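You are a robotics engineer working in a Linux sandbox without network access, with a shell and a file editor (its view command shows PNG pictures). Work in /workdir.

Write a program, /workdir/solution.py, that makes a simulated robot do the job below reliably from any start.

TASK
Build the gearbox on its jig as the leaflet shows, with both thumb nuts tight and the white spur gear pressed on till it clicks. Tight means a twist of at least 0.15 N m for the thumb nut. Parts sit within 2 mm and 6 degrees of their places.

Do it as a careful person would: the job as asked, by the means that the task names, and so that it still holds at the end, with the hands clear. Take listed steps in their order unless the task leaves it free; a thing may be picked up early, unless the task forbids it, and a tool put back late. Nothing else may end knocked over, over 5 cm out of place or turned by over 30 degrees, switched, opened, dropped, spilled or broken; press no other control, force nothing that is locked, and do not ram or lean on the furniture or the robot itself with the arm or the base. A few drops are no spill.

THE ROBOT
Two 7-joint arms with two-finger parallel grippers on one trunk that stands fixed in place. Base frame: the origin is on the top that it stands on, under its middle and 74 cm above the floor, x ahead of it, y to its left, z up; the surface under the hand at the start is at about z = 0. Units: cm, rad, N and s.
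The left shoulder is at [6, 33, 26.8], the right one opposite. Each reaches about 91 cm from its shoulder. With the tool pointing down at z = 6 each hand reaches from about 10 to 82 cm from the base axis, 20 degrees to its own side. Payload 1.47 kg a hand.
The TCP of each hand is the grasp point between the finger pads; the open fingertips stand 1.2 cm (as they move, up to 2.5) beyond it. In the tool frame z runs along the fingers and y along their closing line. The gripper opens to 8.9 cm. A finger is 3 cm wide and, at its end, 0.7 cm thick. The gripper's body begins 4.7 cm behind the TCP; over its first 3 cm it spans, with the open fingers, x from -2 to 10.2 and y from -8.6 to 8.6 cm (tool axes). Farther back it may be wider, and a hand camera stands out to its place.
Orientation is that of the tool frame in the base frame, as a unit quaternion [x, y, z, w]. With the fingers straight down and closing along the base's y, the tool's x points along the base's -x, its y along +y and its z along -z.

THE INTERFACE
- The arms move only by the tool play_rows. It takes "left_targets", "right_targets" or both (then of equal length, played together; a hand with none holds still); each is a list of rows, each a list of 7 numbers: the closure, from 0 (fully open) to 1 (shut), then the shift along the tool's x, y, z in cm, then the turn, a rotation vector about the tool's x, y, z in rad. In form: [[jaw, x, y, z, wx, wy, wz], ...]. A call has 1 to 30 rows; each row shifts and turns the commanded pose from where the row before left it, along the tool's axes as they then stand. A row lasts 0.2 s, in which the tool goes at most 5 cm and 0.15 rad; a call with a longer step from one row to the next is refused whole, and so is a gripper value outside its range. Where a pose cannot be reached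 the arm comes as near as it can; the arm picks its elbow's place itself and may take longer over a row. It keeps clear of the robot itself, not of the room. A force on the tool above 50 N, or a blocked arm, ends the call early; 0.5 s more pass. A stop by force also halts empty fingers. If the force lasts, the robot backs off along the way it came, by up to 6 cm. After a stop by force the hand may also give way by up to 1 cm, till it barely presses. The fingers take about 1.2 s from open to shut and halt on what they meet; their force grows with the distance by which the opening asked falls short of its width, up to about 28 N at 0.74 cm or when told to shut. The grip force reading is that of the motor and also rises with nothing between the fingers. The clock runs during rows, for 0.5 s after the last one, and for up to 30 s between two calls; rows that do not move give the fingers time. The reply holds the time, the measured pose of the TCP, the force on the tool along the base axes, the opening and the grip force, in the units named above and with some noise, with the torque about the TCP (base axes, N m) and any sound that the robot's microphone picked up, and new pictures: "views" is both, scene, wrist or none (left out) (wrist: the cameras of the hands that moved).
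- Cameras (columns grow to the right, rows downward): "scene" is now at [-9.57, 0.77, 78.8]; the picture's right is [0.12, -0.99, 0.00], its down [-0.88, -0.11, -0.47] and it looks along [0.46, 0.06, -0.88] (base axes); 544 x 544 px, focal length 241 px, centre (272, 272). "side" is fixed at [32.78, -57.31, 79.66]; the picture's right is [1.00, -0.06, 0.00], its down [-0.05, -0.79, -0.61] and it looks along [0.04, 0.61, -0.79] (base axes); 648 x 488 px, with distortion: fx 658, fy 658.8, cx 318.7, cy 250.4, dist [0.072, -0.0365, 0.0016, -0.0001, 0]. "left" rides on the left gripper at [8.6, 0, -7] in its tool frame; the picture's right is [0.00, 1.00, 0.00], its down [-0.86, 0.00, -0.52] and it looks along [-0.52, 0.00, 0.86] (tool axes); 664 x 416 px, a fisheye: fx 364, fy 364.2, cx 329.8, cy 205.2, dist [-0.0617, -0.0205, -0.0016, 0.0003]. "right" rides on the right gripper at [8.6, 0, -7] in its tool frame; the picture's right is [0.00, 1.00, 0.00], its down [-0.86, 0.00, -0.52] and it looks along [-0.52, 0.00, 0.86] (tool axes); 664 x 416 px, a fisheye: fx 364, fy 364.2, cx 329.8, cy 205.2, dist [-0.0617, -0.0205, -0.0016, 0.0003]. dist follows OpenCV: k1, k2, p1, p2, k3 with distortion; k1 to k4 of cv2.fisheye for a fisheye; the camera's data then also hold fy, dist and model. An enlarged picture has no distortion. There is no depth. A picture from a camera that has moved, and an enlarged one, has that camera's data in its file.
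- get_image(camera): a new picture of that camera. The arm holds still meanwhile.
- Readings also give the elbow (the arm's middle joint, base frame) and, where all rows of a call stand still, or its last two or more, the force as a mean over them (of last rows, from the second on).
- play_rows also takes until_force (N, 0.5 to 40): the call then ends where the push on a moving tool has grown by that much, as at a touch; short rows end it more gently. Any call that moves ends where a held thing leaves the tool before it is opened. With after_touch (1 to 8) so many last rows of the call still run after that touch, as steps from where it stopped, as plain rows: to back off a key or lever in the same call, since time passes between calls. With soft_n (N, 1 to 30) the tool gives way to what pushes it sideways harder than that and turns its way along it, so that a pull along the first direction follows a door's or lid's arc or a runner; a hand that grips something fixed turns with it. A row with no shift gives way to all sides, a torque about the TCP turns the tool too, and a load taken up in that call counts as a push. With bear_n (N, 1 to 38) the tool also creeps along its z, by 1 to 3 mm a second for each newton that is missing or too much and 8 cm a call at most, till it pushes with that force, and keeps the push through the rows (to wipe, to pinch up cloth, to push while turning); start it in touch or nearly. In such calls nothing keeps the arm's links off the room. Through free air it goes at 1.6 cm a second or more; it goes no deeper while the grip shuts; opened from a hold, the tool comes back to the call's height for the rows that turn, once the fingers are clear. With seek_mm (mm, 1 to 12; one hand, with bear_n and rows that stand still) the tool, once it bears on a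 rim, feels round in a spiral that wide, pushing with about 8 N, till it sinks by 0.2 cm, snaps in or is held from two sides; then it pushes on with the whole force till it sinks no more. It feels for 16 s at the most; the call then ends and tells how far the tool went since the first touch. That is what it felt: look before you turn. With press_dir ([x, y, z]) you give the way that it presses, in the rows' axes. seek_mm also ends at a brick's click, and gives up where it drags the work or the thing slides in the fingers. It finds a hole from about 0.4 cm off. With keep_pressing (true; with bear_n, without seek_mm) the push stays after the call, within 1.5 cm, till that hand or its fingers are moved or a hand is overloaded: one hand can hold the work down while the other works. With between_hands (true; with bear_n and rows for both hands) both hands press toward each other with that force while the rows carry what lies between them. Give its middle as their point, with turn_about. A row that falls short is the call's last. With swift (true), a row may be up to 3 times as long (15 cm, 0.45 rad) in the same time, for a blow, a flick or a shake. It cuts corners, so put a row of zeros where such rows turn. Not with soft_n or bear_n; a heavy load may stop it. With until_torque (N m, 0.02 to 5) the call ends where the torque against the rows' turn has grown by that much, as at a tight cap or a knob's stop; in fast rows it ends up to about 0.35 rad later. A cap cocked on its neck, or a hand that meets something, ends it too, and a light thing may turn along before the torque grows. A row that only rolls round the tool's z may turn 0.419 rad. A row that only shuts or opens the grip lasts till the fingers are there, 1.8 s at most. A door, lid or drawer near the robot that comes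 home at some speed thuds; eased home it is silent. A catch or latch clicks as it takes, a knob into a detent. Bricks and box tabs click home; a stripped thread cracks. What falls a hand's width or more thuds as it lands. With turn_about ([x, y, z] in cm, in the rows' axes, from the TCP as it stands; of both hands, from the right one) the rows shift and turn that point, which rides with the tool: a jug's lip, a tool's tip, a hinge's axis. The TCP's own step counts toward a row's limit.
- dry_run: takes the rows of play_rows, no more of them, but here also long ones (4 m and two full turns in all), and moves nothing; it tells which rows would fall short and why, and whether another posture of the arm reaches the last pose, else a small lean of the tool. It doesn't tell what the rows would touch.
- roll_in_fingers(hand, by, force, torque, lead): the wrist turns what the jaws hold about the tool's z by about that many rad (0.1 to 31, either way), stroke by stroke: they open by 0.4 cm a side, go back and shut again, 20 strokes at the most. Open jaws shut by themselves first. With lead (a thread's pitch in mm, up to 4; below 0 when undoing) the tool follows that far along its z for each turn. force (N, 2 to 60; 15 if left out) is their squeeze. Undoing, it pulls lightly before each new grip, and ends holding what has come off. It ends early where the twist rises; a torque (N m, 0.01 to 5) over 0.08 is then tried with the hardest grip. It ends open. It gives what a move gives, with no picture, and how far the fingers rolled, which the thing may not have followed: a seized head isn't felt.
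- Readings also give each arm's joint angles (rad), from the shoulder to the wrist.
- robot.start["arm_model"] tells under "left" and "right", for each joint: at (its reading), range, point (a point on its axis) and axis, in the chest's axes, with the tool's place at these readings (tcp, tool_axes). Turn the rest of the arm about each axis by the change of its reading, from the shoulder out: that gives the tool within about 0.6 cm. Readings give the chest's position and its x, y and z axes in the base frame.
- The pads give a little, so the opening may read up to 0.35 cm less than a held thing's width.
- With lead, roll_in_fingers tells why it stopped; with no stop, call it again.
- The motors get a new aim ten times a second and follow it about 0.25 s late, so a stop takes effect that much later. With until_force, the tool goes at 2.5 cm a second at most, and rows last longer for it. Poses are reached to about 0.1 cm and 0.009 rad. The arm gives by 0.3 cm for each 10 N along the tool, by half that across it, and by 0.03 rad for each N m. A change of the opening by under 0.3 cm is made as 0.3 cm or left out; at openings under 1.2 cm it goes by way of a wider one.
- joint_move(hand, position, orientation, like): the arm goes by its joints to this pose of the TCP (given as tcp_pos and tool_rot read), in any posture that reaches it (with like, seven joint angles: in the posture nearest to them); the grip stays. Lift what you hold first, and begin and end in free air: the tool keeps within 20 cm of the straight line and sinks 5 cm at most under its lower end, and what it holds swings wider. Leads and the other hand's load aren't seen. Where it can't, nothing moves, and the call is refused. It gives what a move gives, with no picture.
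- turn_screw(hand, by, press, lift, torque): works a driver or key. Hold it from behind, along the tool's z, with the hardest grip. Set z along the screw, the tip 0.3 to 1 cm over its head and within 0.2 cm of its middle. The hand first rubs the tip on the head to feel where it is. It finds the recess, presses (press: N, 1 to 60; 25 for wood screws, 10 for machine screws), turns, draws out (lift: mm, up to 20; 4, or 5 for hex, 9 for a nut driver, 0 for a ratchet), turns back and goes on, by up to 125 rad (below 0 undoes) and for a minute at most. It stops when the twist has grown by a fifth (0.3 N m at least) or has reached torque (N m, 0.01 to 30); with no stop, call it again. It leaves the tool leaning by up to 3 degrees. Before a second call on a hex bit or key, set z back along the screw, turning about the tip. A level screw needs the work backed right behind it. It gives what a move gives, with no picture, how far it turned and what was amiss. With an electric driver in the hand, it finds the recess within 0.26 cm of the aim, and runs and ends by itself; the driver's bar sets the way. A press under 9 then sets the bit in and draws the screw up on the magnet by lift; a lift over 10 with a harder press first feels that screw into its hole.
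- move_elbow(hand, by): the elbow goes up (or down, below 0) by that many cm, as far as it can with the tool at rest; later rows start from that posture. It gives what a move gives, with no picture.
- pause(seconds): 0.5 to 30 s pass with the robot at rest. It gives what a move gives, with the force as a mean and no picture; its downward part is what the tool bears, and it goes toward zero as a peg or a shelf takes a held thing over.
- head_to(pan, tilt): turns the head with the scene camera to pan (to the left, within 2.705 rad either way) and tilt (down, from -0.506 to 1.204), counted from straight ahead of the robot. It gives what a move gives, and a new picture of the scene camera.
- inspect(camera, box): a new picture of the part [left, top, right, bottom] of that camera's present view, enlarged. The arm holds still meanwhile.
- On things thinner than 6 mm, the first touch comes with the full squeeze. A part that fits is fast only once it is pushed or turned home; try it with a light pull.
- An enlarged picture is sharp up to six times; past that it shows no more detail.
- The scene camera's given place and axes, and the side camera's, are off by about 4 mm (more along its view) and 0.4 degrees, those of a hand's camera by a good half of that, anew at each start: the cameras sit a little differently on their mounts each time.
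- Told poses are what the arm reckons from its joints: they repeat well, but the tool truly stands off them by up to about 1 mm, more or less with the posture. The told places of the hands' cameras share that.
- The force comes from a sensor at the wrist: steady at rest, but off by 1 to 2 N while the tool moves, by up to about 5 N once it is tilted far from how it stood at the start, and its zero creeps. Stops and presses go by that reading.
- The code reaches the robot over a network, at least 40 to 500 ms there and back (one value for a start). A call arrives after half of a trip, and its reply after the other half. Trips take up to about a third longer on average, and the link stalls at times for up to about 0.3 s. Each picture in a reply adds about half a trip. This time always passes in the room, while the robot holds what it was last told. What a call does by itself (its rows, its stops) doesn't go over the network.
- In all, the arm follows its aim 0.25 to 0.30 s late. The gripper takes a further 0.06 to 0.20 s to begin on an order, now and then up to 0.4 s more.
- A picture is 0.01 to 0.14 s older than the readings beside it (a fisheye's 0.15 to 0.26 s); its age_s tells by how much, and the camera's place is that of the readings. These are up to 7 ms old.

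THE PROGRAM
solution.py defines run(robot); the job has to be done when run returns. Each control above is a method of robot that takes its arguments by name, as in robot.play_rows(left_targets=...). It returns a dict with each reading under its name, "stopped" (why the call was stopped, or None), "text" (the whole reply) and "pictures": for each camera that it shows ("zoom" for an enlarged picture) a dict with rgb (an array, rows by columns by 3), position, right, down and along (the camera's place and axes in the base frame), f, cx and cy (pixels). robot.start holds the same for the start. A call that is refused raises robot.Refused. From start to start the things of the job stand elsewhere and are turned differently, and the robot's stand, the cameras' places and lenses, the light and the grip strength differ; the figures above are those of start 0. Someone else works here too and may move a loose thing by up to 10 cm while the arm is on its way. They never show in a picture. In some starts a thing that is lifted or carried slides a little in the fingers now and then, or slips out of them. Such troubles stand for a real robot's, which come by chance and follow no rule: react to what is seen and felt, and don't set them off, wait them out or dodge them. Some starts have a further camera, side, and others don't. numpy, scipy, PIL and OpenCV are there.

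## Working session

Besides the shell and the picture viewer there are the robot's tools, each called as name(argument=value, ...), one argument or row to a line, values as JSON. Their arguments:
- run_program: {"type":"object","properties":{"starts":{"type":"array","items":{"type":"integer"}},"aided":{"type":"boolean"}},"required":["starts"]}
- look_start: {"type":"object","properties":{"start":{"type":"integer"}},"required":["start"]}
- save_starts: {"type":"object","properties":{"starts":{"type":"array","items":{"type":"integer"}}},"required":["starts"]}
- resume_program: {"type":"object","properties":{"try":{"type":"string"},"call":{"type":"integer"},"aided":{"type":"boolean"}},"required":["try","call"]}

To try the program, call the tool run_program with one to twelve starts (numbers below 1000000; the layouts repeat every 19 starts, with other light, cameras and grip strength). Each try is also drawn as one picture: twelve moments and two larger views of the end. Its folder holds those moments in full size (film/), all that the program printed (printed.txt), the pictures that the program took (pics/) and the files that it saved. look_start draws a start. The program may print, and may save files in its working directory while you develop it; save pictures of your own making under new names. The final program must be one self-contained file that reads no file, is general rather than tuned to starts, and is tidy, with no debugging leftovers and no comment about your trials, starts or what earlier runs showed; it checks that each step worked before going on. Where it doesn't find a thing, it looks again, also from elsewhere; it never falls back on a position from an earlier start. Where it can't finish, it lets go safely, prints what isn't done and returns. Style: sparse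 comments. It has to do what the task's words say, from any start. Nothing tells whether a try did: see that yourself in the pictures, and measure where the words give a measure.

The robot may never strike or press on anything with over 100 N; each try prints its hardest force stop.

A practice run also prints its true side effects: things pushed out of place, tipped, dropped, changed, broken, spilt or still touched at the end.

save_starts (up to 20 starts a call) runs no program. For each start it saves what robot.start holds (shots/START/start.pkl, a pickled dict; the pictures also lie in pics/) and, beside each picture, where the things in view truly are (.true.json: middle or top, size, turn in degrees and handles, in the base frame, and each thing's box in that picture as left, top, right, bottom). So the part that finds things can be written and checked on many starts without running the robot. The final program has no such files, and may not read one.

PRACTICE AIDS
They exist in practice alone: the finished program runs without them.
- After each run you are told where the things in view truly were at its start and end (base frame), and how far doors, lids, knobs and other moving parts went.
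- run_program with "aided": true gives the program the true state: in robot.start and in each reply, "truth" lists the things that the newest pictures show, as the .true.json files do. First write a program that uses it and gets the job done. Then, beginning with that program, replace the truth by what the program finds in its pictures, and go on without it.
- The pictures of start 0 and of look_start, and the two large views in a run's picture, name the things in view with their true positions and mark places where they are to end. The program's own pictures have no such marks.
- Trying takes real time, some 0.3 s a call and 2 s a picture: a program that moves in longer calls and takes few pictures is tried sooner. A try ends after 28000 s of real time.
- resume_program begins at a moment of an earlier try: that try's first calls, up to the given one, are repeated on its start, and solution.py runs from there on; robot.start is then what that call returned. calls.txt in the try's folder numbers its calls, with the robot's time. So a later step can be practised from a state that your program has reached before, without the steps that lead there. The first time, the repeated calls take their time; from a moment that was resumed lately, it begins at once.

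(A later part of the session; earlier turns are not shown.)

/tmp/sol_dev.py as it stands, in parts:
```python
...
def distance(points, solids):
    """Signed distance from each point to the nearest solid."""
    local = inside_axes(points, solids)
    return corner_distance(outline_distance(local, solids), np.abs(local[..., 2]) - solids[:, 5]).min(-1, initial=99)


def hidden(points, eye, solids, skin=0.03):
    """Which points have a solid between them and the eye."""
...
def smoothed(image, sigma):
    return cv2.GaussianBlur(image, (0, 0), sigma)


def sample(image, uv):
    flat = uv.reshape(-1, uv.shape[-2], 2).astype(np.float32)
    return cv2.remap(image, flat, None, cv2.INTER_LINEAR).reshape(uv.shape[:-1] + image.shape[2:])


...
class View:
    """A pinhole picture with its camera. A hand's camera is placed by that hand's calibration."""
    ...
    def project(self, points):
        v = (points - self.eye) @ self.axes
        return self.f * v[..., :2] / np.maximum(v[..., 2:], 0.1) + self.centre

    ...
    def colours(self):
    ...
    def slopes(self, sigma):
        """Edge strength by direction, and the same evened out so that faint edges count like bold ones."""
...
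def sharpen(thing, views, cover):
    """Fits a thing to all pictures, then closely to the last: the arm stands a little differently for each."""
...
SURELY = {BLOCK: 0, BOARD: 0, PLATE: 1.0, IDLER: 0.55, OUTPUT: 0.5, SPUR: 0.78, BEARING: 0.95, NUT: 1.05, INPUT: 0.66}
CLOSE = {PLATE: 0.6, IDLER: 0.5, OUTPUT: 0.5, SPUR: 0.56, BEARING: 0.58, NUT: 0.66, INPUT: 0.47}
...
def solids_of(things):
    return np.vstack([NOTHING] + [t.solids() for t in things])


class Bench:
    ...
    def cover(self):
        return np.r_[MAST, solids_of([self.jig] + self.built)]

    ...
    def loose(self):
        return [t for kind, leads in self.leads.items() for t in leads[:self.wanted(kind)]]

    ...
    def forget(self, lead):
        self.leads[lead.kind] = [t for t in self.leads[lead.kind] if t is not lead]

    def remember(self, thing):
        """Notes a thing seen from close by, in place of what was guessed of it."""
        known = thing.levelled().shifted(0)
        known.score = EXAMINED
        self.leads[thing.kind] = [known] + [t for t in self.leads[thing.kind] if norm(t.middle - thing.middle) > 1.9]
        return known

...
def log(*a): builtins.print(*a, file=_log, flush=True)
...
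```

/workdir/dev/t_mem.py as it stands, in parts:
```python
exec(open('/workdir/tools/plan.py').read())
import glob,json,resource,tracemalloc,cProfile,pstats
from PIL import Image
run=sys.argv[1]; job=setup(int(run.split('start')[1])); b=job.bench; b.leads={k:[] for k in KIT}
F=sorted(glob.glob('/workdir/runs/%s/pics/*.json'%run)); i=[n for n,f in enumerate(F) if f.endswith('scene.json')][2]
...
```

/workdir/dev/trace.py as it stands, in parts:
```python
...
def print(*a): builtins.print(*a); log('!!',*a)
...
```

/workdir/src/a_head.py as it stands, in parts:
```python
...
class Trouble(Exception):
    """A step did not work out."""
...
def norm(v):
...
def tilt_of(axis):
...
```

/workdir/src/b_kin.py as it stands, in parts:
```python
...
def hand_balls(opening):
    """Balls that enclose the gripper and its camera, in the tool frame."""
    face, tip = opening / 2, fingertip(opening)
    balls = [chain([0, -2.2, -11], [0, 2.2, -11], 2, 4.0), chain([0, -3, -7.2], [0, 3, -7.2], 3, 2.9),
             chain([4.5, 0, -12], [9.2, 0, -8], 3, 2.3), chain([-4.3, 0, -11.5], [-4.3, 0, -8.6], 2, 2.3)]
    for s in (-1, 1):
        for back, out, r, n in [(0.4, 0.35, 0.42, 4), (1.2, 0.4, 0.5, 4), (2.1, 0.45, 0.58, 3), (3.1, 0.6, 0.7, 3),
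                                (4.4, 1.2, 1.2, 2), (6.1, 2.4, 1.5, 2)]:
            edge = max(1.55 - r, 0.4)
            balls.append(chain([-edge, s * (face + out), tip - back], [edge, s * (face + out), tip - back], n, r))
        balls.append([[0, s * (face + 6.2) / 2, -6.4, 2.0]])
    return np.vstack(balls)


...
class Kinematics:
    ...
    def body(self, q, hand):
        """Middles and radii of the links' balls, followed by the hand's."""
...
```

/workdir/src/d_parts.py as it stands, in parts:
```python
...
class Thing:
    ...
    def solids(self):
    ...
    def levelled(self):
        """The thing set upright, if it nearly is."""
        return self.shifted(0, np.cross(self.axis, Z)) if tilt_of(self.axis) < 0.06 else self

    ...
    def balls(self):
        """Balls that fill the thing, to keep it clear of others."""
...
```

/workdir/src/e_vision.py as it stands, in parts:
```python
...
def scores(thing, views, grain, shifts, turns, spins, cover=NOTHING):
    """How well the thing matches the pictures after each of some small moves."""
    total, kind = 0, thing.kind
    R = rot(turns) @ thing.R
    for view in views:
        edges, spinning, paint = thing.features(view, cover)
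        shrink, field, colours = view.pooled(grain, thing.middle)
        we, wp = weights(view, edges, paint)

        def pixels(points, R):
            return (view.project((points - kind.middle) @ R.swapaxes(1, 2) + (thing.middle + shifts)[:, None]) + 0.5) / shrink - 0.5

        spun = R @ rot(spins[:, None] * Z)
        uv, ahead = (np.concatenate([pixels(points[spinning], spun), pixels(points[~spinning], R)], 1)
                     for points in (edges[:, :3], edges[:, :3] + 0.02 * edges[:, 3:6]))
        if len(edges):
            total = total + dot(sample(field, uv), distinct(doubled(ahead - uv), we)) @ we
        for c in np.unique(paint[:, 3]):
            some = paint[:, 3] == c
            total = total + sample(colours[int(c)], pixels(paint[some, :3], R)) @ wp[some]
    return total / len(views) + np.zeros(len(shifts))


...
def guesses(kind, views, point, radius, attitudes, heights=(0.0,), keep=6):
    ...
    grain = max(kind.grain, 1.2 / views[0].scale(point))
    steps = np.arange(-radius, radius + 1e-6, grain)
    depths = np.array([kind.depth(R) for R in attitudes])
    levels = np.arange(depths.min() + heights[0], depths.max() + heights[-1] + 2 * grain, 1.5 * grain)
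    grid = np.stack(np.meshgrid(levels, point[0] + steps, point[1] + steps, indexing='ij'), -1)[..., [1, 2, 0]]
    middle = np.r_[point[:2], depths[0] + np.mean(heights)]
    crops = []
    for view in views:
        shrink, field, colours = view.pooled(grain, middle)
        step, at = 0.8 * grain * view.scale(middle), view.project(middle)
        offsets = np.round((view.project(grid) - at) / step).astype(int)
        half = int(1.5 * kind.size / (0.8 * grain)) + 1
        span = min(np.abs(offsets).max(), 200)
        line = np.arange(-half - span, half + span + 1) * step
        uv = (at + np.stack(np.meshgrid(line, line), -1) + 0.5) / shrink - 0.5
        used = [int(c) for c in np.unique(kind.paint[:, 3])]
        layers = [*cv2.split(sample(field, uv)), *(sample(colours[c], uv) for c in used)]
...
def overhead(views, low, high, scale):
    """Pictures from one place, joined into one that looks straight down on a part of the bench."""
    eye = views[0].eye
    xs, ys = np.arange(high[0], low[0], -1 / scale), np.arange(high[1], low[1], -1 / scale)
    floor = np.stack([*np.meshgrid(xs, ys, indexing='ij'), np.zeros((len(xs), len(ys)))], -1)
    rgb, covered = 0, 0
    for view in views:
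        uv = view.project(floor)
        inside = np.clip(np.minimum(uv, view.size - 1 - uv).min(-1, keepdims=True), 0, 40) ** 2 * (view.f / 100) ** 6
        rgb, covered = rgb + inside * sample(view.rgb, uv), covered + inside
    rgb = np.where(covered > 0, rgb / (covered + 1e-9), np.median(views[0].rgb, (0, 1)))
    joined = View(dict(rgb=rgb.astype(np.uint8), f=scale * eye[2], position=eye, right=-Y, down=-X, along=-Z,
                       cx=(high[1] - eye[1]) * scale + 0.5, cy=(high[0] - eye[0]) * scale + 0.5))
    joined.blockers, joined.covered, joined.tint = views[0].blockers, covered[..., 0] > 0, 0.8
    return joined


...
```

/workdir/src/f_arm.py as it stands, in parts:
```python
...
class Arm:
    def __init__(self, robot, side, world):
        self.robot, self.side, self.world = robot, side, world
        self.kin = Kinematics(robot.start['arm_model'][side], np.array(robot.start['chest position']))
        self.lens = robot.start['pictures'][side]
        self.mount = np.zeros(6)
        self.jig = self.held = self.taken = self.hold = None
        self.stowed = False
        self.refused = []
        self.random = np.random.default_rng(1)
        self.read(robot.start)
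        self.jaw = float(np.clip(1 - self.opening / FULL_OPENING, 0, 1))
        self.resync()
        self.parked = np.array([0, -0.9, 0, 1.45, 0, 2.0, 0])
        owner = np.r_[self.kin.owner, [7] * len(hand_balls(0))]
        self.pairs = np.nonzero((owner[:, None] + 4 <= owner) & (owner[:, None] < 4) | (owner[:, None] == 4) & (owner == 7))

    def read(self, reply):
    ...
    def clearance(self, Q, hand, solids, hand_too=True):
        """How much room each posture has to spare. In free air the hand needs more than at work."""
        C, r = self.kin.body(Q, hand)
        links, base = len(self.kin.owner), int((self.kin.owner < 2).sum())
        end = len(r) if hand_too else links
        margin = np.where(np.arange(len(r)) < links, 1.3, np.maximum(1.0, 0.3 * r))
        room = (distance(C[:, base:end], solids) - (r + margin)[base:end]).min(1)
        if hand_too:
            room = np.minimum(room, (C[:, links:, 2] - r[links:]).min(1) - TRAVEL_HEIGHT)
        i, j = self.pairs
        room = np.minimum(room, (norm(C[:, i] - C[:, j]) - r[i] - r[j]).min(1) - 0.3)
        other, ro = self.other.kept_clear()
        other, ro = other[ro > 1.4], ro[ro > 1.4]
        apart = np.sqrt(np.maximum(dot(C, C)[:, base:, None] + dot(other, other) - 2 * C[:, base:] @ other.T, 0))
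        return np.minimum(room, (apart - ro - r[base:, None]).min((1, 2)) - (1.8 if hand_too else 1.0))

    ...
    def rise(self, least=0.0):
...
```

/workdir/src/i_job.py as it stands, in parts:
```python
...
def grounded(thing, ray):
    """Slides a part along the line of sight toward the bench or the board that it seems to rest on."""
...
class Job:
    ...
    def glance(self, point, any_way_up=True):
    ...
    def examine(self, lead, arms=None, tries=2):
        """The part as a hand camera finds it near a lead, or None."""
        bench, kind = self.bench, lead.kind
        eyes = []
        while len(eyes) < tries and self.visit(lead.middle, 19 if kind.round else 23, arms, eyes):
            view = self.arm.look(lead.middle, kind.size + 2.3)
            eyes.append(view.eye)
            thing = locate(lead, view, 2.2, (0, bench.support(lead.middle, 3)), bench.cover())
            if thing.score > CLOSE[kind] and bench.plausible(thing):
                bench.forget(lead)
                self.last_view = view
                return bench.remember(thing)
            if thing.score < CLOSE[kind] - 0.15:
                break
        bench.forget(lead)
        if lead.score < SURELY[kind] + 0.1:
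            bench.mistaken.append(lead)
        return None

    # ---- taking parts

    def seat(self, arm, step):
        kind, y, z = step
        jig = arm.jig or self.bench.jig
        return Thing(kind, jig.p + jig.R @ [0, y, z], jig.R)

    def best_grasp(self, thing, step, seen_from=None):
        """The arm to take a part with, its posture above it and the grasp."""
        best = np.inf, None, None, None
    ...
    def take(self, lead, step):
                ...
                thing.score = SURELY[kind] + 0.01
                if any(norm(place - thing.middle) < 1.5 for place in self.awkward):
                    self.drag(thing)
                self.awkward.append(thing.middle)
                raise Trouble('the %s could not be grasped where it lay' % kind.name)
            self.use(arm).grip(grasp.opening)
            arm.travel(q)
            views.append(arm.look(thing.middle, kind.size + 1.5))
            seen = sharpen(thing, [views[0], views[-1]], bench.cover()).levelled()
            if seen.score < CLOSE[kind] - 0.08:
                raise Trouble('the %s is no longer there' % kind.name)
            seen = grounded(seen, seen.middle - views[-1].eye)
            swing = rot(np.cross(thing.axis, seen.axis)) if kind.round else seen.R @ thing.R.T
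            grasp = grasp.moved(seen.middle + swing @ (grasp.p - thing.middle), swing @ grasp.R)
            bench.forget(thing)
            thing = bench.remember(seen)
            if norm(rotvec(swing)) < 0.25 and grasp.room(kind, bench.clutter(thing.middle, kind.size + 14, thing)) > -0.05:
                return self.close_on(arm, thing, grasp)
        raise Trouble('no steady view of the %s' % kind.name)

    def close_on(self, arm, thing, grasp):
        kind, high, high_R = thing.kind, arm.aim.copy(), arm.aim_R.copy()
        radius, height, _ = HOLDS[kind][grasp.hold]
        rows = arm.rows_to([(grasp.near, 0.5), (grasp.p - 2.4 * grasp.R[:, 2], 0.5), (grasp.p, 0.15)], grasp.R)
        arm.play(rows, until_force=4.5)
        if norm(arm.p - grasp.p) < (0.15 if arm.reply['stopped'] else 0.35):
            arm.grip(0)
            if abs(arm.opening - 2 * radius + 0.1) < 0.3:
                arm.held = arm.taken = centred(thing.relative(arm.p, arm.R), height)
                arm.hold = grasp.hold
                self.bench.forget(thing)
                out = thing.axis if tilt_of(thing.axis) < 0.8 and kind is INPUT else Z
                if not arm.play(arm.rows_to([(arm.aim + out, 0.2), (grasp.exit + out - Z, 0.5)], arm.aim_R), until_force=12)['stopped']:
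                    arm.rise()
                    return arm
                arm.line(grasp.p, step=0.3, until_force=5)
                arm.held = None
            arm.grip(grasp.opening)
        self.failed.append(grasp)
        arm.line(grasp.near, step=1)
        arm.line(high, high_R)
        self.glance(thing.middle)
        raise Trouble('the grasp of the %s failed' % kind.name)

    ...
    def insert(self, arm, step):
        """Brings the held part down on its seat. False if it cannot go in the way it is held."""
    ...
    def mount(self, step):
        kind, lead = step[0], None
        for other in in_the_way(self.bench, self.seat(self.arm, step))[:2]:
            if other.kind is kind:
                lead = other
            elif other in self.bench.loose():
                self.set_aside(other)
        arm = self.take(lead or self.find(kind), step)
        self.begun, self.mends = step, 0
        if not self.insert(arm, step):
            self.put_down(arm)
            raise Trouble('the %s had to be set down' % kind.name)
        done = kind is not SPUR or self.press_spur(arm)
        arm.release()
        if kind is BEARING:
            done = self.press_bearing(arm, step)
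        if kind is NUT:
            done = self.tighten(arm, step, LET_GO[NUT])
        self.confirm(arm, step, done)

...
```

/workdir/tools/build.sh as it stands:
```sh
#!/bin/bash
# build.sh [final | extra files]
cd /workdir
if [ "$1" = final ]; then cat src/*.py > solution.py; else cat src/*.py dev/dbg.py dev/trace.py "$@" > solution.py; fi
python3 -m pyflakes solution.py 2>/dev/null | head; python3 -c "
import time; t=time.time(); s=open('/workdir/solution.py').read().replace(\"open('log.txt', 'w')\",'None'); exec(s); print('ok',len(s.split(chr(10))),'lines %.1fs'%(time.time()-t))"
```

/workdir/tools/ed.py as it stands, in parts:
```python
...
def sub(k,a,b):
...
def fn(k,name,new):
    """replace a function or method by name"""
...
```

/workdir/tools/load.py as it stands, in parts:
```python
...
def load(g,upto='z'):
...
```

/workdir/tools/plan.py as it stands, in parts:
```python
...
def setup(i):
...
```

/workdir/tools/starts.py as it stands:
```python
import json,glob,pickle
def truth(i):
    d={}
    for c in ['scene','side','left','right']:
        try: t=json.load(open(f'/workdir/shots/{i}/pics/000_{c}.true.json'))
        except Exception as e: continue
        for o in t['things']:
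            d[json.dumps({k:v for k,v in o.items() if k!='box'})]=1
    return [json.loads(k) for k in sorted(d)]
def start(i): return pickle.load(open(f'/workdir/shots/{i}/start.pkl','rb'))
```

```bash
cd /workdir && grep -n "pooled\|colours\[" src/*.py | cut -c1-150; cat > /tmp/e.py <<'E'
import sys; sys.path.insert(0,'/workdir/tools')
from ed import *
fn('e','pooled','''
    def pooled(self, grain, point, kind):
        """Edge directions and the colours of a kind of thing, spread over `grain` cm at the depth of a point."""
        scale = self.scale(point)
        fine, pool = max(0.8, 0.022 * scale, 0.2 * grain * scale), 1.3 ** round(np.log(grain * scale) / np.log(1.3))
        shrink, used = max(1, int(pool / 1.5)), {int(c) for c in np.r_[kind.paint, kind.halo][:, 3]}

        def small(m):
            whole = m[:len(m) // shrink * shrink, :m.shape[1] // shrink * shrink]
            return cv2.resize(whole, None, fx=1 / shrink, fy=1 / shrink, interpolation=cv2.INTER_AREA)

        if ('edges', pool) not in self.cache:
            field = smoothed(small(self.slopes(fine)[1]), pool / shrink) * np.float32(np.hypot(pool, fine) / fine)
            self.cache['edges', pool] = field / np.maximum(1, norm(field) / 0.9)[..., None]
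        for c in used:
            if (c, pool) not in self.cache:
                self.cache[c, pool] = smoothed(2 * small(self.colours()[c]) - 1, 0.5 * pool / shrink)
        return shrink, self.cache['edges', pool], {c: self.cache[c, pool] for c in used}
''')
sub('e',"view.pooled(grain, thing.middle)","view.pooled(grain, thing.middle, kind)")
sub('e',"view.pooled(grain, middle)","view.pooled(grain, middle, kind)")
sub('e','''    floor = np.stack([*np.meshgrid(xs, ys, indexing='ij'), np.zeros((len(xs), len(ys)))], -1)
    rgb, covered = 0, 0
    for view in views:
        uv = view.project(floor)
        inside = np.clip(np.minimum(uv, view.size - 1 - uv).min(-1, keepdims=True), 0, 40) ** 2 * (view.f / 100) ** 6
        rgb, covered = rgb + inside * sample(view.rgb, uv), covered + inside
    rgb = np.where(covered > 0, rgb / (covered + 1e-9), np.median(views[0].rgb, (0, 1)))
    joined = View(dict(rgb=rgb.astype(np.uint8), f=scale * eye[2], position=eye, right=-Y, down=-X, along=-Z,
                       cx=(high[1] - eye[1]) * scale + 0.5, cy=(high[0] - eye[0]) * scale + 0.5))
    joined.blockers, joined.covered, joined.tint = views[0].blockers, covered[..., 0] > 0, 0.8
''','''    strips, blank = [], np.median(views[0].rgb, (0, 1))
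    for some in np.array_split(xs, 12):
        floor = np.stack([*np.meshgrid(some, ys, indexing='ij'), np.zeros((len(some), len(ys)))], -1)
        rgb, weight = 0, 0
        for view in views:
            uv = view.project(floor)
            inside = np.clip(np.minimum(uv, view.size - 1 - uv).min(-1, keepdims=True), 0, 40) ** 2 * (view.f / 100) ** 6
            rgb, weight = rgb + inside * sample(view.rgb, uv), weight + inside
        strips.append((np.where(weight > 0, rgb / (weight + 1e-9), blank).astype(np.uint8), weight[..., 0] > 0))
    rgb, covered = (np.concatenate(v) for v in zip(*strips))
    joined = View(dict(rgb=rgb, f=scale * eye[2], position=eye, right=-Y, down=-X, along=-Z,
                       cx=(high[1] - eye[1]) * scale + 0.5, cy=(high[0] - eye[0]) * scale + 0.5))
    joined.blockers, joined.covered, joined.tint = views[0].blockers, covered, 0.8
''')
# self collision
sub('f','''        self.pairs = np.nonzero((owner[:, None] + 4 <= owner) & (owner[:, None] < 4) | (owner[:, None] == 4) & (owner == 7))
''','''        self.pairs = np.nonzero((owner[:, None] + 3 <= owner) & (owner > 4))
''')
sub('f',"r[i] - r[j]).min(1) - 0.3)","r[i] - r[j]).min(1) - 1.1)")
E
python3 /tmp/e.py; sed -n '/^class Kind/,/def sides/p' src/d_parts.py | head -30; python3 dev/t_mem.py 028_start7 | grep -v '^$' | cut -c1-400 | head -4
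cat > /tmp/p.py <<'E'
exec(open('/workdir/tools/plan.py').read())
job=setup(0); D=pickle.load(open('/tmp/refs.pkl','rb')); A={a.side[0]:a for a in job.arms}
res={}
for run,h,ref,q,w,step in D[::3]:
    if ref: continue
    a=A[h]; hand=hand_balls(w); C,r=a.kin.body(q,hand); own=np.r_[a.kin.owner,[7]*len(hand)]; i,j=a.pairs
    d=norm(C[i]-C[j])-r[i]-r[j]
    for k in set(zip(own[i].tolist(),own[j].tolist())): res.setdefault(k,[]).append(d[(own[i]==k[0])&(own[j]==k[1])].min())
for k in sorted(res): print(k,np.round(np.percentile(res[k],[0,1,10]),1),end=' ')
E
python3 /tmp/p.py
```

```text
src/e_vision.py:91:    def pooled(self, grain, point):
src/e_vision.py:122:        shrink, field, colours = view.pooled(grain, thing.middle)
src/e_vision.py:135:            total = total + sample(colours[int(c)], pixels(paint[some, :3], R)) @ wp[some]
src/e_vision.py:173:        shrink, field, colours = view.pooled(grain, middle)
src/e_vision.py:181:        layers = [*cv2.split(sample(field, uv)), *(sample(colours[c], uv) for c in used)]
class Kind:
    """A sort of thing in its own axes: z along its axis, the origin under its foot."""

    def __init__(self, name, solids, edges, paint, attitudes, halo=(), pattern=(), period=0.0, smooth=(), grain=0.14):
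        self.name, self.solids, self.attitudes, self.grain = name, np.vstack(solids), attitudes, grain
        self.edges, self.paint = np.vstack(edges), np.vstack(paint)
        self.halo = np.vstack([np.zeros((0, 5)), *halo]) * [1, 1, 1, 1, -1]
        self.pattern, self.period = np.vstack([np.zeros((0, 7)), *pattern]), period
        self.smooth = self.solids[list(smooth)]
        self.height = (self.solids[:, 2] + self.solids[:, 5]).max()
        self.middle = self.height / 2 * Z
        self.size = norm(np.r_[self.edges, self.pattern][:, :3] - self.middle).max()
        self.round = not self.solids[:, :2].any() and np.allclose(self.solids[:, 3], self.solids[:, 6])

    def sides(self, eye):
(544, 544, 3) 100
(1088, 1344, 3) 129 1.1431546211242676
gear block 297 1.8; bearing board 297 1.3; top plate 297 1.6; idler gear 342 0.5; output gear 353 0.4; spur gear 398 1.7; bearing 431 0.5; thumb nut 437 0.8; input gear 481 4.9; 
         2397017 function calls (2397005 primitive calls) in 13.521 seconds
(0, 5) [11.7 13.  17.8] (0, 6) [ 9.6 12.5 17.9] (0, 7) [ 3.8  6.5 13.6] (1, 5) [2.8 3.7 9.4] (1, 6) [ 4.2  7.5 13.3] (1, 7) [ 1.4  4.8 11.5] (2, 5) [0.9 1.1 7.1] (2, 6) [ 1.9  3.  15.6] (2, 7) [0.3 0.9 6.9] (3, 6) [13.7 22.1 25.7] (3, 7) [16.2 18.8 19.4] (4, 7) [ 8.8 10.5 10.5] 
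```

```bash
cd /workdir && n=$(grep -n 'MOUNT top plate' runs/028_start2/log.txt | head -1 | cut -d: -f1); W=160 tools/lg 028_start2 $n $((n+75)) | grep -v ' jm ' | head -60; n=$(grep -n 'MOUNT spur' runs/028_start2/log.txt | head -1 | cut -d: -f1); W=160 tools/lg 028_start2 $n $((n+62)) | grep -v '^ \[.* jm '; grep absorb runs/028_start2/log.txt | cut -c1-600
```

```text
> MOUNT top plate
> take top p[40.28 35.24 0.45] t0 s1.49
 plan_grasp: left 0.71 hold 0 open 5.8 direct 1 pitch 0.00 tilt 0.00
 pic169 locate: top p[40.22 35.2 0.36] t5 s0.83 TRUE d[0.02 0.1 -0.14] t0
 plan_grasp: left inf
 plan_grasp: right inf
!! top plate: the top plate could not be grasped where it lay
> recover
 [170] t482 l [40.28 38.68 13.1] f [-0.4 0.4 -0.3] w 1.76 
> MOUNT top plate
> take top p[40.22 35.2 0.36] t5 s1.01
 plan_grasp: left inf
 plan_grasp: right inf
 pic172 locate: top p[40.2 35.22 0.34] t5 s0.84 TRUE d[-0. 0.12 -0.16] t0
 plan_grasp: left inf
 plan_grasp: right inf
> drag top p[40.2 35.22 0.34] t5 s1.01
 [173] t488 l [40.23 38.63 12.98] f [0. 0.1 -0.2] w 0.0 
 [175] t497 l [40.02 34.85 4.09] f [0. -0.4 -0.4] w 0.0 {uf4}
 [176] t500 l [40.05 34.87 3.4] f [-0.2 -0.6 -0.2] w 0.0 {uf4}
 [177] t505 l [41.3 39.13 3.12] f [-0.3 -2.7 5.4] w 0.0 {bear_n: 5}
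 [178] t507 l [41.12 39.18 4.16] f [-0.1 -0.6 -0.4] w 0.0 
 [179] t508 l [41.15 39.21 9.56] f [-0.2 -0.4 -0.5] w 0.0 
> glance [41.36 39.56 0.34]
 pic181 absorb: gear [31,16,0.6:1.47 41,0,0.6:1.06] beari[32,14,0.6:1.09] top p[41,39,0.4:1.36 40,35,0.3:1.01] idler[] outpu[] spur [24,33,1.2:1.08 23,55,1.8:0.81] bea
 drag: dragged
!! top plate: the top plate could not be grasped where it lay
> recover
 [182] t515 l [44.65 45.23 18.08] f [-0.1 0.4 -0.4] w 0.0 
> MOUNT top plate
> take top p[41.26 39.42 0.45] t0 s1.36
 plan_grasp: left 0.60 hold 0 open 5.8 direct 1 pitch 0.00 tilt 0.00
 pic184 locate: top p[41.26 39.41 0.51] t4 s0.88 TRUE d[0.06 0.11 0.01] t0
 plan_grasp: left 0.82 hold 0 open 5.8 direct 1 pitch 0.00 tilt 0.07
 [185] t521 l [43.02 42.4 13.09] f [0. 0.1 -0.3] w 5.8 
 pic187 sharpen: top p[41.27 39.38 0.49] t0 s0.94 TRUE d[0.07 0.08 -0.01] t0
> close [41.28 39.39 2.63]
 [188] t533 l [41.33 39.44 2.66] f [0.1 0.1 -0.2] w 5.8 {uf4.5}
 [189] t536 l [41.32 39.44 2.68] f [-0.3 0.2 0.] w 4.4 
 [190] t538 l [41.3 39.47 5.72] f [0. 0.4 -1.] w 4.4 {uf12}
 [191] t540 l [41.26 39.38 9.77] f [0.1 0.2 -0.9] w 4.4 
> insert top plate
 pic192 check_hold: in tool [0.11 0.04 2.71] axis [-0.01 -0.03 -1.] s0.81 TRUE d[0. -0. 0.01] t0
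 [195] t546 l [29.48 36.18 11.62] f [0.2 0.1 -0.8] w 4.4 {uf5}
 pic196 check_hold: in tool [0.1 -0. 2.71] axis [0. 0. -1.] s0.77 TRUE d[0.05 -0. -0.04] t2
 assembly: d [-0.01 0.03 -0.] yaw -0.0005
 line_up: goal [29.53 36.21 8.11]
 [197] t548 l [29.56 36.2 11.] f [-0.2 0. -0.6] w 4.4 {uf5}
 [198] t555 l [29.57 36.19 8.14] f [0.2 -0.1 1.2] w 4.4 {uf3.5}
 [199] t557 l [29.55 36.2 8.14] f [-0.4 0.1 0.6] w 4.4 {uf3.5} STOP1
 [200] t559 pause r [17.7 -32.99 66.14] f [-0.5 -0.8 0.4] w 8.88 {seconds: 0.6}
 insert: True
 [201] t560 l [29.58 36.2 8.15] f [0.2 0.3 -0.3] w 5.4 
 [202] t562 l [29.51 36.2 9.66] f [-0.1 0.3 -0.2] w 5.4 
 [203] t564 l [29.56 36.22 15.49] f [0. 0.2 -0.7] w 5.4 
> in_place top plate
 pic204 assembly: d [-0.05 0.04 0.] yaw -0.0003
 height_on_seat: 0.17 top p[29.55 36.16 6.02] t0 s0.95 TRUE d[-0.05 0.06 0.12] t0
 mount: DONE
> MOUNT upper output bearing
> MOUNT spur gear
> take spur [24.02 32.53 1.21] t10 s1.08
 plan_grasp: left 5.05 hold 0 open 3.1 direct 0 pitch 0.40 tilt 0.23
 plan_grasp: right 1.74 hold 0 open 3.1 direct 1 pitch 0.00 tilt 0.18
 pic338 locate: spur [24.2 32.55 1.12] t12 s0.71 TRUE d[0. 0.15 -0.18] t12
 plan_grasp: left 5.11 hold 0 open 3.1 direct 0 pitch 0.40 tilt 0.19
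 plan_grasp: right 2.08 hold 0 open 3.1 direct 1 pitch 0.00 tilt 0.21
 [339] t1200 l [24.68 31.35 10.38] f [0.2 0.6 -0.2] w 3.08 
 pic341 sharpen: spur [24.16 32.61 1.15] t12 s0.46 TRUE d[-0.04 0.21 -0.15] t12
!! spur gear: the spur gear is no longer there
> recover
 [342] t1205 l [24.25 32.56 9.7] f [0.3 0.3 -0.2] w 3.08 
> MOUNT spur gear
> take spur [24.2 32.55 1.12] t12 s2.00
 plan_grasp: left 4.91 hold 0 open 3.1 direct 0 pitch 0.40 tilt 0.19
 plan_grasp: right 2.08 hold 0 open 3.1 direct 1 pitch 0.00 tilt 0.21
 pic344 locate: spur [24.2 32.61 1.13] t12 s0.70 TRUE d[-0. 0.21 -0.17] t12
 plan_grasp: left 5.09 hold 0 open 3.1 direct 0 pitch 0.40 tilt 0.19
 plan_grasp: right 2.05 hold 0 open 3.1 direct 1 pitch 0.00 tilt 0.21
 pic346 sharpen: spur [24.21 32.59 1.2] t12 s0.45 TRUE d[0.01 0.19 -0.1] t12
!! spur gear: the spur gear is no longer there
> recover
 [347] t1228 l [24.23 32.59 9.65] f [0.2 0.2 -0.2] w 3.08 
> MOUNT spur gear
> take spur [24.2 32.61 1.13] t12 s2.00
 plan_grasp: left 4.89 hold 0 open 3.1 direct 0 pitch 0.40 tilt 0.19
 plan_grasp: right 2.05 hold 0 open 3.1 direct 1 pitch 0.00 tilt 0.21
 pic349 locate: spur [24.23 32.64 1.12] t12 s0.70 TRUE d[0.03 0.24 -0.18] t12
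 plan_grasp: left 5.10 hold 0 open 3.1 direct 0 pitch 0.40 tilt 0.19
 plan_grasp: right 2.16 hold 0 open 3.1 direct 1 pitch 0.00 tilt 0.21
 pic351 sharpen: spur [24.26 32.57 1.28] t12 s0.48 TRUE d[0.06 0.17 -0.02] t12
> close [23.86 32.62 4.09]
 [352] t1254 l [23.84 32.57 4.07] f [0.4 0.4 -0.3] w 3.08 {uf4.5}
 [353] t1256 l [23.86 32.57 4.09] f [0.6 0.4 -0.1] w 1.68 
 [354] t1259 l [23.84 32.63 7.03] f [0.4 0.2 -0.7] w 1.68 {uf12}
 [355] t1260 l [23.84 32.6 11.05] f [0.4 0.3 -0.6] w 1.68 
> insert spur gear
 pic356 check_hold: in tool [1.26 -0. 3.48] axis [-0.4 0.01 -0.92] s0.55 TRUE d[0.02 0.05 -0.03] t12
 insert: False
> put_down
 pic357 check_hold: in tool [1.27 -0. 3.47] axis [-0.4 0.01 -0.92] s0.54 TRUE d[0.03 0.04 -0.02] t12
 [359] t1272 l [41.94 31.98 3.66] f [0.4 0.6 0.4] w 1.68 {uf3} STOP26
 [360] t1274 pause r [17.71 -32.98 66.14] f [0.2 -1.1 0.7] w 8.88 {seconds: 0.6}
 [361] t1276 l [41.94 31.98 3.66] f [0.4 0.8 0.2] w 2.69 
 [362] t1277 l [41.5 31.03 5.91] f [0.3 1.1 0.1] w 2.69 
 [363] t1279 l [41.48 31.07 9.82] f [0.4 0.7 -0.1] w 2.69 
!! spur gear: the spur gear had to be set down
 absorb: gear [31,16,0.6:1.47 41,0,0.6:1.06] beari[32,14,0.6:1.09] top p[40,35,0.4:1.49] idler[10,14,2.1:0.90] outpu[47,17,2.1:1.03] spur [24,32,1.3:1.15 13,59,1.5:0.77] beari[23,62,0.4:1.31 14,60,0.4:1.31 24,57,0.4:1.30 19,61,0.4:1.29] thumb[38,56,0.7:1.32] input[23,43,2.6:0.82 23,31,2.4:0.60] unseen 299 (138.9s)
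 absorb: gear [31,16,0.6:1.47 41,0,0.6:1.06] beari[32,14,0.6:1.09] top p[40,35,0.4:1.49] idler[10,14,2.1:0.90] outpu[47,17,2.1:1.03 23,46,2.1:0.25] spur [24,33,1.2:1.08 23,55,1.8:0.81] beari[18,56,0.5:1.33 13,55,0.5:1.32 23,62,0.4:1.31 14,60,0.4:1.31 24,57,0.4:1.30 19,61,0.4:1.29] thumb[17,37,0.7:1.42 38,56,0.7:1.32] input[23,43,2.6:0.76 27,46,3.4:0.58] unseen 170 (17.4s)
 absorb: gear [31,16,0.6:1.47 41,0,0.6:1.06] beari[32,14,0.6:1.09] top p[41,39,0.4:1.36 40,35,0.3:1.01] idler[] outpu[] spur [24,33,1.2:1.08 23,55,1.8:0.81] beari[23,62,0.4:1.31 14,60,0.4:1.31 19,61,0.4:1.29] thumb[17,37,0.7:1.42 38,56,0.7:1.32] input[] unseen 170 (2.9s)
```

```bash
cd /workdir && cat > tools/scores.py <<'E'
import re,sys,glob,numpy as np
from collections import defaultdict
for tag in sys.argv[2:]:
    D=defaultdict(lambda:([],[],[]))
    for f in glob.glob('/workdir/runs/%s/log.txt'%sys.argv[1]):
        for l in open(f):
            m=re.search(tag+r': .*?(\w+ ?\w*)\[[^]]*\] t(\d+) s([-\d.]+) TRUE d\[([^]]*)\]',l)
            if m:
                d=np.array(m[4].split(),float); ok=np.linalg.norm(d)<0.7
                D[m[1][-5:]][0 if ok else 1].append(float(m[3]))
                if ok: D[m[1][-5:]][2].append(np.abs(d))
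    print(tag)
    for k,(a,b,d) in D.items(): print('  ',k,len(a),'true',sorted(a)[:5],'false',sorted(b)[-4:],'err95',np.round(np.percentile(d,95,axis=0),2) if d else '')
E
python3 tools/scores.py '02[178]*' locate sharpen height_on_seat; S=400 C=1.5 python3 tools/fits.py 028_start2:338,341,356
```

```text
locate
   beari 107 true [0.79, 0.79, 0.81, 0.81, 0.81] false [0.33, 0.34, 0.35, 0.38] err95 [0.12 0.16 0.12]
   outpu 14 true [0.69, 0.76, 0.77, 0.78, 0.78] false [0.27] err95 [0.11 0.1  0.14]
   idler 13 true [0.71, 0.71, 0.72, 0.72, 0.73] false [] err95 [0.08 0.11 0.1 ]
   input 23 true [0.6, 0.63, 0.68, 0.69, 0.7] false [0.23, 0.24, 0.48, 0.53] err95 [0.17 0.1  0.31]
   top p 25 true [0.82, 0.83, 0.84, 0.86, 0.86] false [0.34] err95 [0.12 0.12 0.16]
   thumb 36 true [0.74, 0.76, 0.77, 0.79, 0.79] false [] err95 [0.12 0.16 0.1 ]
   spur  18 true [0.63, 0.67, 0.68, 0.69, 0.69] false [0.29, 0.36, 0.37, 0.45] err95 [0.1  0.21 0.18]
sharpen
   beari 90 true [0.72, 0.77, 0.78, 0.78, 0.78] false [] err95 [0.09 0.12 0.19]
   outpu 13 true [0.66, 0.68, 0.73, 0.76, 0.76] false [0.06] err95 [0.1  0.09 0.11]
   idler 13 true [0.74, 0.74, 0.75, 0.78, 0.8] false [] err95 [0.08 0.09 0.12]
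   input 14 true [0.59, 0.65, 0.67, 0.68, 0.69] false [] err95 [0.1  0.09 0.29]
   top p 21 true [0.93, 0.94, 0.95, 0.95, 0.96] false [] err95 [0.07 0.09 0.06]
   thumb 22 true [0.71, 0.73, 0.74, 0.74, 0.77] false [0.59] err95 [0.12 0.13 0.13]
   spur  18 true [0.45, 0.46, 0.48, 0.59, 0.63] false [] err95 [0.06 0.19 0.15]
height_on_seat
   beari 72 true [0.82, 0.84, 0.84, 0.85, 0.85] false [0.27, 0.28, 0.28, 0.28] err95 [0.15 0.2  0.16]
   outpu 13 true [0.71, 0.71, 0.72, 0.72, 0.75] false [] err95 [0.1  0.14 0.16]
   idler 13 true [0.73, 0.73, 0.75, 0.78, 0.79] false [] err95 [0.09 0.15 0.1 ]
   input 14 true [0.66, 0.66, 0.67, 0.68, 0.69] false [0.11, 0.22, 0.23] err95 [0.14 0.15 0.33]
   top p 13 true [0.86, 0.88, 0.91, 0.91, 0.91] false [] err95 [0.11 0.16 0.1 ]
   thumb 19 true [0.44, 0.54, 0.57, 0.57, 0.58] false [] err95 [0.07 0.11 0.17]
   spur  8 true [0.66, 0.68, 0.69, 0.69, 0.7] false [0.04, 0.05, 0.07, 0.11] err95 [0.05 0.16 0.11]
```

View /workdir/view/a.png

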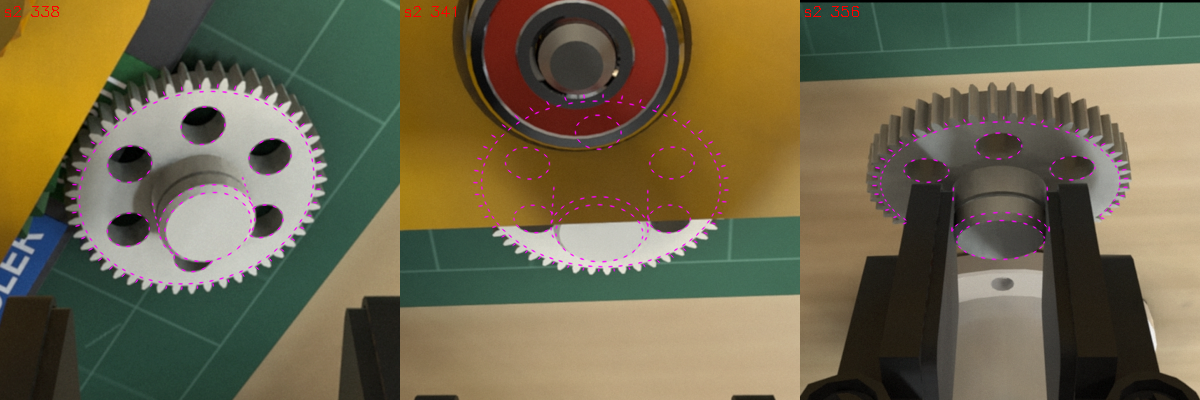

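```bash
cd /workdir && n=$(grep -n 'MOUNT upper input' runs/028_start4/log.txt | head -1 | cut -d: -f1); W=160 tools/lg 028_start4 $n $((n+60)) | grep -v '^ \[.* jm ' | head -48; n=$(grep -n 'top plate slipped' runs/028_start4/log.txt | head -1 | cut -d: -f1); W=160 tools/lg 028_start4 $((n-8)) $((n+28)) | grep -v '^ \[.* jm '; n=$(grep -n 'grasp of the thumb nut failed' runs/028_start5/log.txt | head -1 | cut -d: -f1); W=160 tools/lg 028_start5 $((n-16)) $((n+4)) | grep -v '^ \[.* jm '
```

```text
> MOUNT upper input bearing
> take beari[10.48 23. 0.35] t0 s1.31
 plan_grasp: right inf
 plan_grasp: left inf
 pic321 locate: beari[10.11 22.43 1.68] t0 s0.85 TRUE d[0.01 0.03 -0.02] t0
 plan_grasp: right 5.01 hold 0 open 3.6 direct 0 pitch 0.60 tilt 0.60
 plan_grasp: left 5.45 hold 0 open 3.6 direct 0 pitch 0.40 tilt 0.40
 [322] t884 r [14.96 20.36 11.9] f [0.5 0.5 0.6] w 3.6 
 pic326 sharpen: beari[10.12 22.43 1.67] t1 s0.85 TRUE d[0.02 0.03 -0.03] t0
> close [10.46 21.95 4.08]
 [327] t895 r [10.47 21.88 4.05] f [0.1 0.8 0.8] w 3.6 {uf4.5}
 [328] t897 r [10.47 21.87 4.05] f [0. 0.7 1.] w 2.2 
 [329] t900 r [10.45 21.92 7.13] f [0.1 1. 1.3] w 2.2 {uf12}
 [330] t901 r [10.42 21.88 9.77] f [0.1 0.7 0.7] w 2.2 
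> insert bearing
 pic331 check_hold: in tool [1.01 0.02 2.66] axis [-0.57 -0.01 -0.82] s0.81 TRUE d[-0.07 0.01 -0.05] t0
 [333] t905 r [25.14 4.33 11.67] f [0.3 0.8 0.7] w 2.2 {uf5}
 pic334 check_hold: in tool [1.02 0.02 2.67] axis [-0.58 -0.01 -0.82] s0.80 TRUE d[-0.04 0.09 -0.05] t1
 assembly: d [-0.07 -0.05 0.03] yaw 0.0005
 line_up: goal [25.04 4.24 8.6]
 [335] t907 r [25.06 4.19 11.09] f [0.5 1. 0.8] w 2.2 {uf5}
 [336] t912 r [25.07 4.2 9.32] f [0.3 0.8 1.5] w 2.2 {uf3.5} STOP20
 [337] t914 pause r [25.07 4.2 9.32] f [0.3 0.8 1.3] w 2.2 {seconds: 0.6}
 [338] t918 r [25.01 4.21 9.32] f [-0.3 0.2 4.2] w 2.2 {bear_n: 4, soft_n: 2}
 [339] t920 r [25.16 4.24 11.64] f [0.4 0.6 0.9] w 2.2 
 pic340 check_hold: in tool [1.02 0.02 2.67] axis [-0.57 -0.01 -0.82] s0.79 TRUE d[-0.04 0.01 0.02] t1
 assembly: d [-0.08 -0.04 0.02] yaw 0.0019
 line_up: goal [25.02 4.25 8.6]
 [341] t923 r [25.15 4.29 11.05] f [0.2 0.9 0.8] w 2.2 {uf5}
 [342] t928 r [25.19 4.3 9.32] f [0.7 0.5 1.8] w 2.2 {uf3.5} STOP20
 [343] t929 pause r [25.18 4.3 9.32] f [0.7 0.6 1.6] w 2.2 {seconds: 0.6}
 [344] t934 r [25.18 4.3 9.32] f [-0.3 0.6 2.2] w 2.2 {bear_n: 4, soft_n: 2}
 [345] t936 r [25.03 4.22 11.66] f [0.4 0.7 0.8] w 2.2 
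 pic346 check_hold: in tool [1.02 0.01 2.67] axis [-0.58 -0.01 -0.82] s0.80 TRUE d[-0.06 0.09 -0.06] t1
 assembly: d [-0.03 -0.01 0.02] yaw 0.0006
 line_up: goal [25.08 4.28 8.6]
 [347] t938 r [25.22 4.18 10.99] f [0.6 1. 0.7] w 2.2 {uf5}
 [348] t943 r [25.24 4.21 9.33] f [0.8 1. 1.2] w 2.2 {uf3.5} STOP19
 [349] t944 pause r [25.22 4.21 9.33] f [0.9 0.6 1.1] w 2.2 {seconds: 0.6}
 [350] t949 r [25.19 4.17 9.3] f [-0.3 0.8 4.7] w 2.2 {bear_n: 4, soft_n: 2}
 [351] t951 r [25.23 4.16 11.66] f [0.6 1.1 0.9] w 2.2 
 pic352 check_hold: in tool [1.02 0.02 2.67] axis [-0.57 -0.01 -0.82] s0.79 TRUE d[0.02 0.03 0.04] t1
 assembly: d [-0.06 -0. 0.03] yaw -0.0003
 [208] t598 l [35.2 6.25 2.63] f [-0.3 0.2 0.5] w 4.4 
 [209] t601 l [35.18 6.26 5.68] f [-0.2 0.3 -0.5] w 4.4 {uf12}
 [210] t602 l [35.17 6.27 9.68] f [-0.2 0. -0.7] w 4.4 
> insert top plate
 pic211 check_hold: in tool [-0.02 0.01 2.55] axis [-0.01 -0. -1.] s0.88 TRUE d[-0.04 -0.01 0.08] t0
 [213] t607 pause r [17.69 -33.01 66.13] f [0.9 -0.4 0.2] w 2.2 {seconds: 0.6}
!! top plate: the top plate slipped out
> recover
 [214] t608 l [24.47 0.98 12.02] f [-0.3 0.2 0.1] w 0.0 
> glance [24.47 1.03 0.]
 pic216 absorb: gear [26,-19,0.6:1.47] beari[24,-19,0.6:1.28] top p[31,-5,0.4:0.94] idler[] outpu[] spur [38,-13,1.0:1.01 15,12,2.2:0.68] beari[10,23,0.4:1.31 15,21,0.
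> survey
 pic221 pic222 pic223 pic224 pic225 pic226 pic227 pic228 pic229 pic230 absorb: gear [26,-19,0.6:1.47] beari[24,-19,0.6:1.09] top p[] idler[] outpu[] spur [38,-13,1.0:1.13 1,-31,2.0:0.61] beari[10,23,0.4:1.31 15,21,0.5:1.29 8,19,0.
 survey: err [-0.2 -0.29 -0.]
> make_good
> in_place top plate
 pic233
 locate: thumb[23. 7.2 0.6] t1 s0.80 TRUE d[0. 0. 0.] t0
 plan_grasp: right 0.68 hold 0 open 3.4 direct 1 pitch 0.00 tilt 0.00
 [320] t817 r [23.49 6.02 10.05] f [-0.3 -0.3 0.2] w 3.35 
 pic322 sharpen: thumb[22.98 7.21 0.58] t1 s0.84 TRUE d[-0.02 0.01 -0.02] t0
> close [22.99 7.21 2.81]
 [323] t826 r [23.02 7.21 2.85] f [-0.1 -0.3 0.2] w 3.35 {uf4.5}
 [324] t828 r [23.02 7.21 2.87] f [0. -0.2 0.2] w 0.0 
 [325] t830 r [23.02 7.21 2.86] f [-0.1 -0.1 0.2] w 3.4 
 [326] t831 r [22.99 7.15 5.36] f [-0.2 -0.1 -0.3] w 3.4 
 [327] t832 r [22.92 7.14 9.49] f [-0.2 -0.3 -0.1] w 3.4 
> glance [22.99 7.21 0.59]
 pic329 absorb: gear [31,-24,0.6:1.47 41,-44,0.6:1.19] beari[30,19,0.6:1.42 29,-24,0.6:1.09] top p[] idler[] outpu[] spur [17,-12,0.8:2.00 26,17,1.9:0.65] beari[] thum
!! left thumb nut: the grasp of the thumb nut failed
> recover
 [330] t841 r [28.69 3.98 18.38] f [-0.6 0. -0.1] w 3.4 
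> MOUNT left thumb nut
> survey
```

```bash
cd /workdir && cat > /tmp/e.py <<'E'
import sys; sys.path.insert(0,'/workdir/tools')
from ed import *
sub('d',"if tilt_of(self.axis) < 0.06 else self","if tilt_of(self.axis) < (0.06 if self.kind.round else 0.12) else self")
sub('b','''        for back, out, r, n in [(0.4, 0.35, 0.42, 4), (1.2, 0.4, 0.5, 4), (2.1, 0.45, 0.58, 3), (3.1, 0.6, 0.7, 3),
                                (4.4, 1.2, 1.2, 2), (6.1, 2.4, 1.5, 2)]:''','''        for back, out, r, n in [(0.16, 0.35, 0.16, 2), (0.4, 0.35, 0.42, 4), (1.2, 0.4, 0.5, 4), (2.1, 0.45, 0.58, 3),
                                (3.1, 0.6, 0.7, 3), (4.4, 1.2, 1.2, 2), (6.1, 2.4, 1.5, 2)]:''')
sub('i',"                return bench.remember(thing)\n","                return bench.remember(grounded(thing.levelled(), thing.middle - view.eye))\n")
sub('i','''            seen = sharpen(thing, [views[0], views[-1]], bench.cover()).levelled()
            if seen.score < CLOSE[kind] - 0.08:
                raise Trouble('the %s is no longer there' % kind.name)
            seen = grounded(seen, seen.middle - views[-1].eye)
''','''            seen = thing
            if hidden(thing.balls()[:, :3], views[-1].eye, solids_of(bench.built)).mean() < 0.5:
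                seen = sharpen(thing, [views[0], views[-1]], bench.cover()).levelled()
                if seen.score < CLOSE[kind] - 0.14:
                    raise Trouble('the %s is no longer there' % kind.name)
                seen = grounded(seen, seen.middle - views[-1].eye)
''')
sub('i','''                arm.rise()
                return self.glance(thing.middle + end - start)''','''                arm.rise()
                self.bench.forget(thing)
                return self.glance(thing.middle + end - start)''')
sub('i','''    # ---- taking parts
''','''    def make_sure(self, thing):
        """Examines the doubtful leads next to a thing, so that only real parts count as being in the way."""
        for _ in range(5):
            doubtful = [t for t in self.bench.loose() if t is not thing and t.kind in CLOSE and t.score <= SURELY[t.kind]
                        and distance(thing.middle, t.solids()) < thing.kind.size + 3]
            if doubtful:
                self.examine(doubtful[0], tries=1)

    # ---- taking parts
''')
sub('i','''        bench, kind = self.bench, lead.kind
        thing = self.examine(lead, [a''','''        bench, kind = self.bench, lead.kind
        self.make_sure(lead)
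        thing = self.examine(lead, [a''')
sub('i','''        kind, lead = step[0], None
''','''        kind, lead = step[0], None
        self.make_sure(self.seat(self.arm, step))
''')
E
python3 /tmp/e.py; grep -n "def balls" -A14 src/d_parts.py; (python3 dev/t_plan.py 16 14 3 4 1 17 2 > /tmp/p1.txt 2>&1 &  python3 dev/t_plan.py 7 9 10 15 18 6 11 > /tmp/p2.txt 2>&1 & sleep 500; cat /tmp/p1.txt /tmp/p2.txt)
```

```text
206:    def balls(self):
207-        """Balls that fill the thing, to keep it clear of others."""
208-        balls = []
209-        for x, y, z, hx, hy, hz, r in self.kind.solids[:, :7]:
210-            if hy <= hz:
211-                balls.append(chain([x, y, z - hz + hx], [x, y, z + hz - hx], int(hz / hx) + 1, hx))
212-            elif hx == hy:
213-                balls.append(np.c_[ring(hx - hz, z, pitch=2 * hz)[:, :3], np.full(len(ring(hx - hz, z, pitch=2 * hz)), hz)])
214-            else:
215-                balls += [chain([s * (hx - hz), hz - hy, z], [s * (hx - hz), hy - hz, z], 13, hz) for s in (-1, 1)]
216-        balls = np.vstack(balls)
217-        return np.c_[balls[:, :3] @ self.R.T + self.p, balls[:, 3]]
L16 bea:r bea:r bea:r out:r idl:r inp:r top:r bea:l bea:l(5.2,-1.0) bea:r thu:r thu:r spu:r  122s
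L14 bea:l bea:r bea:r out:r idl:r inp:l top:l bea:r bea:r bea:r thu:r thu:l spu:l(5.5,-1.0)  122s
L3 bea:r bea:r bea:r out:r idl:r inp:r top:r bea:r(4.6,-1.0) bea:r bea:r thu:r thu:r spu:r(3.3,1.4)  188s
L7 bea:l bea:l bea:l out:r idl:r inp:r top:r bea:r bea:r bea:l thu:l thu:l spu:l  93s
L9 bea:l bea:r bea:r out:r idl:l inp:l top:l bea:l bea:l bea:r thu:r thu:r spu:r  88s
L10 bea:l bea:l bea:l out:l idl:l inp:r top:r bea:l bea:l bea:l thu:l thu:l spu:l  101s
L15 bea:l bea:l bea:l out:l idl:l inp:l top:l bea:l bea:l bea:l thu:l thu:l spu:r  168s
```

```bash
sleep 420; cat /tmp/p1.txt /tmp/p2.txt | grep -v "^L16\|^L14\|^L3\|^L7\|^L9\|^L10\|^L15"; pgrep -f t_plan | wc -l
```

```text
L4 bea:r bea:r bea:r out:l idl:l inp:l top:l bea:r bea:l(3.4,1.0) bea:l(5.5,-1.0) thu:l thu:l spu:l  307s
L18 bea:l bea:l bea:l out:l idl:l inp:l top:l bea:l bea:l bea:l thu:l thu:r spu:r  149s
L6 bea:l bea:r bea:r out:r idl:r inp:r top:r bea:r bea:r bea:l(3.2,1.1) thu:l thu:l spu:l  259s
2
```

```bash
cd /workdir; for i in $(seq 55); do pgrep -f t_plan >/dev/null || break; sleep 10; done; cat /tmp/p1.txt /tmp/p2.txt | grep  "^L1 \|^L17\|^L2\|^L11"; tools/build.sh
```

```text
L1 bea:l bea:l bea:l out:l idl:r inp:INF[49. 11.  3.] top:l bea:l bea:l bea:l thu:INF[15. 31.  1.] thu:l spu:l  282s
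L17 bea:l bea:l bea:l out:l idl:l inp:r top:r bea:r bea:l bea:l thu:r thu:INF[12. 26.  1.] spu:r(5.5,-1.0)  133s
L2 bea:l bea:l bea:l out:l idl:l inp:l top:l bea:l bea:l bea:l thu:l(3.7,0.9) thu:l spu:l(3.4,0.8)  178s
L11 bea:l bea:l bea:r out:r idl:r inp:r top:r bea:r bea:r bea:r thu:r thu:r spu:r  220s
ok 2096 lines 0.6s
!! ok 2096 lines 0.6s
```

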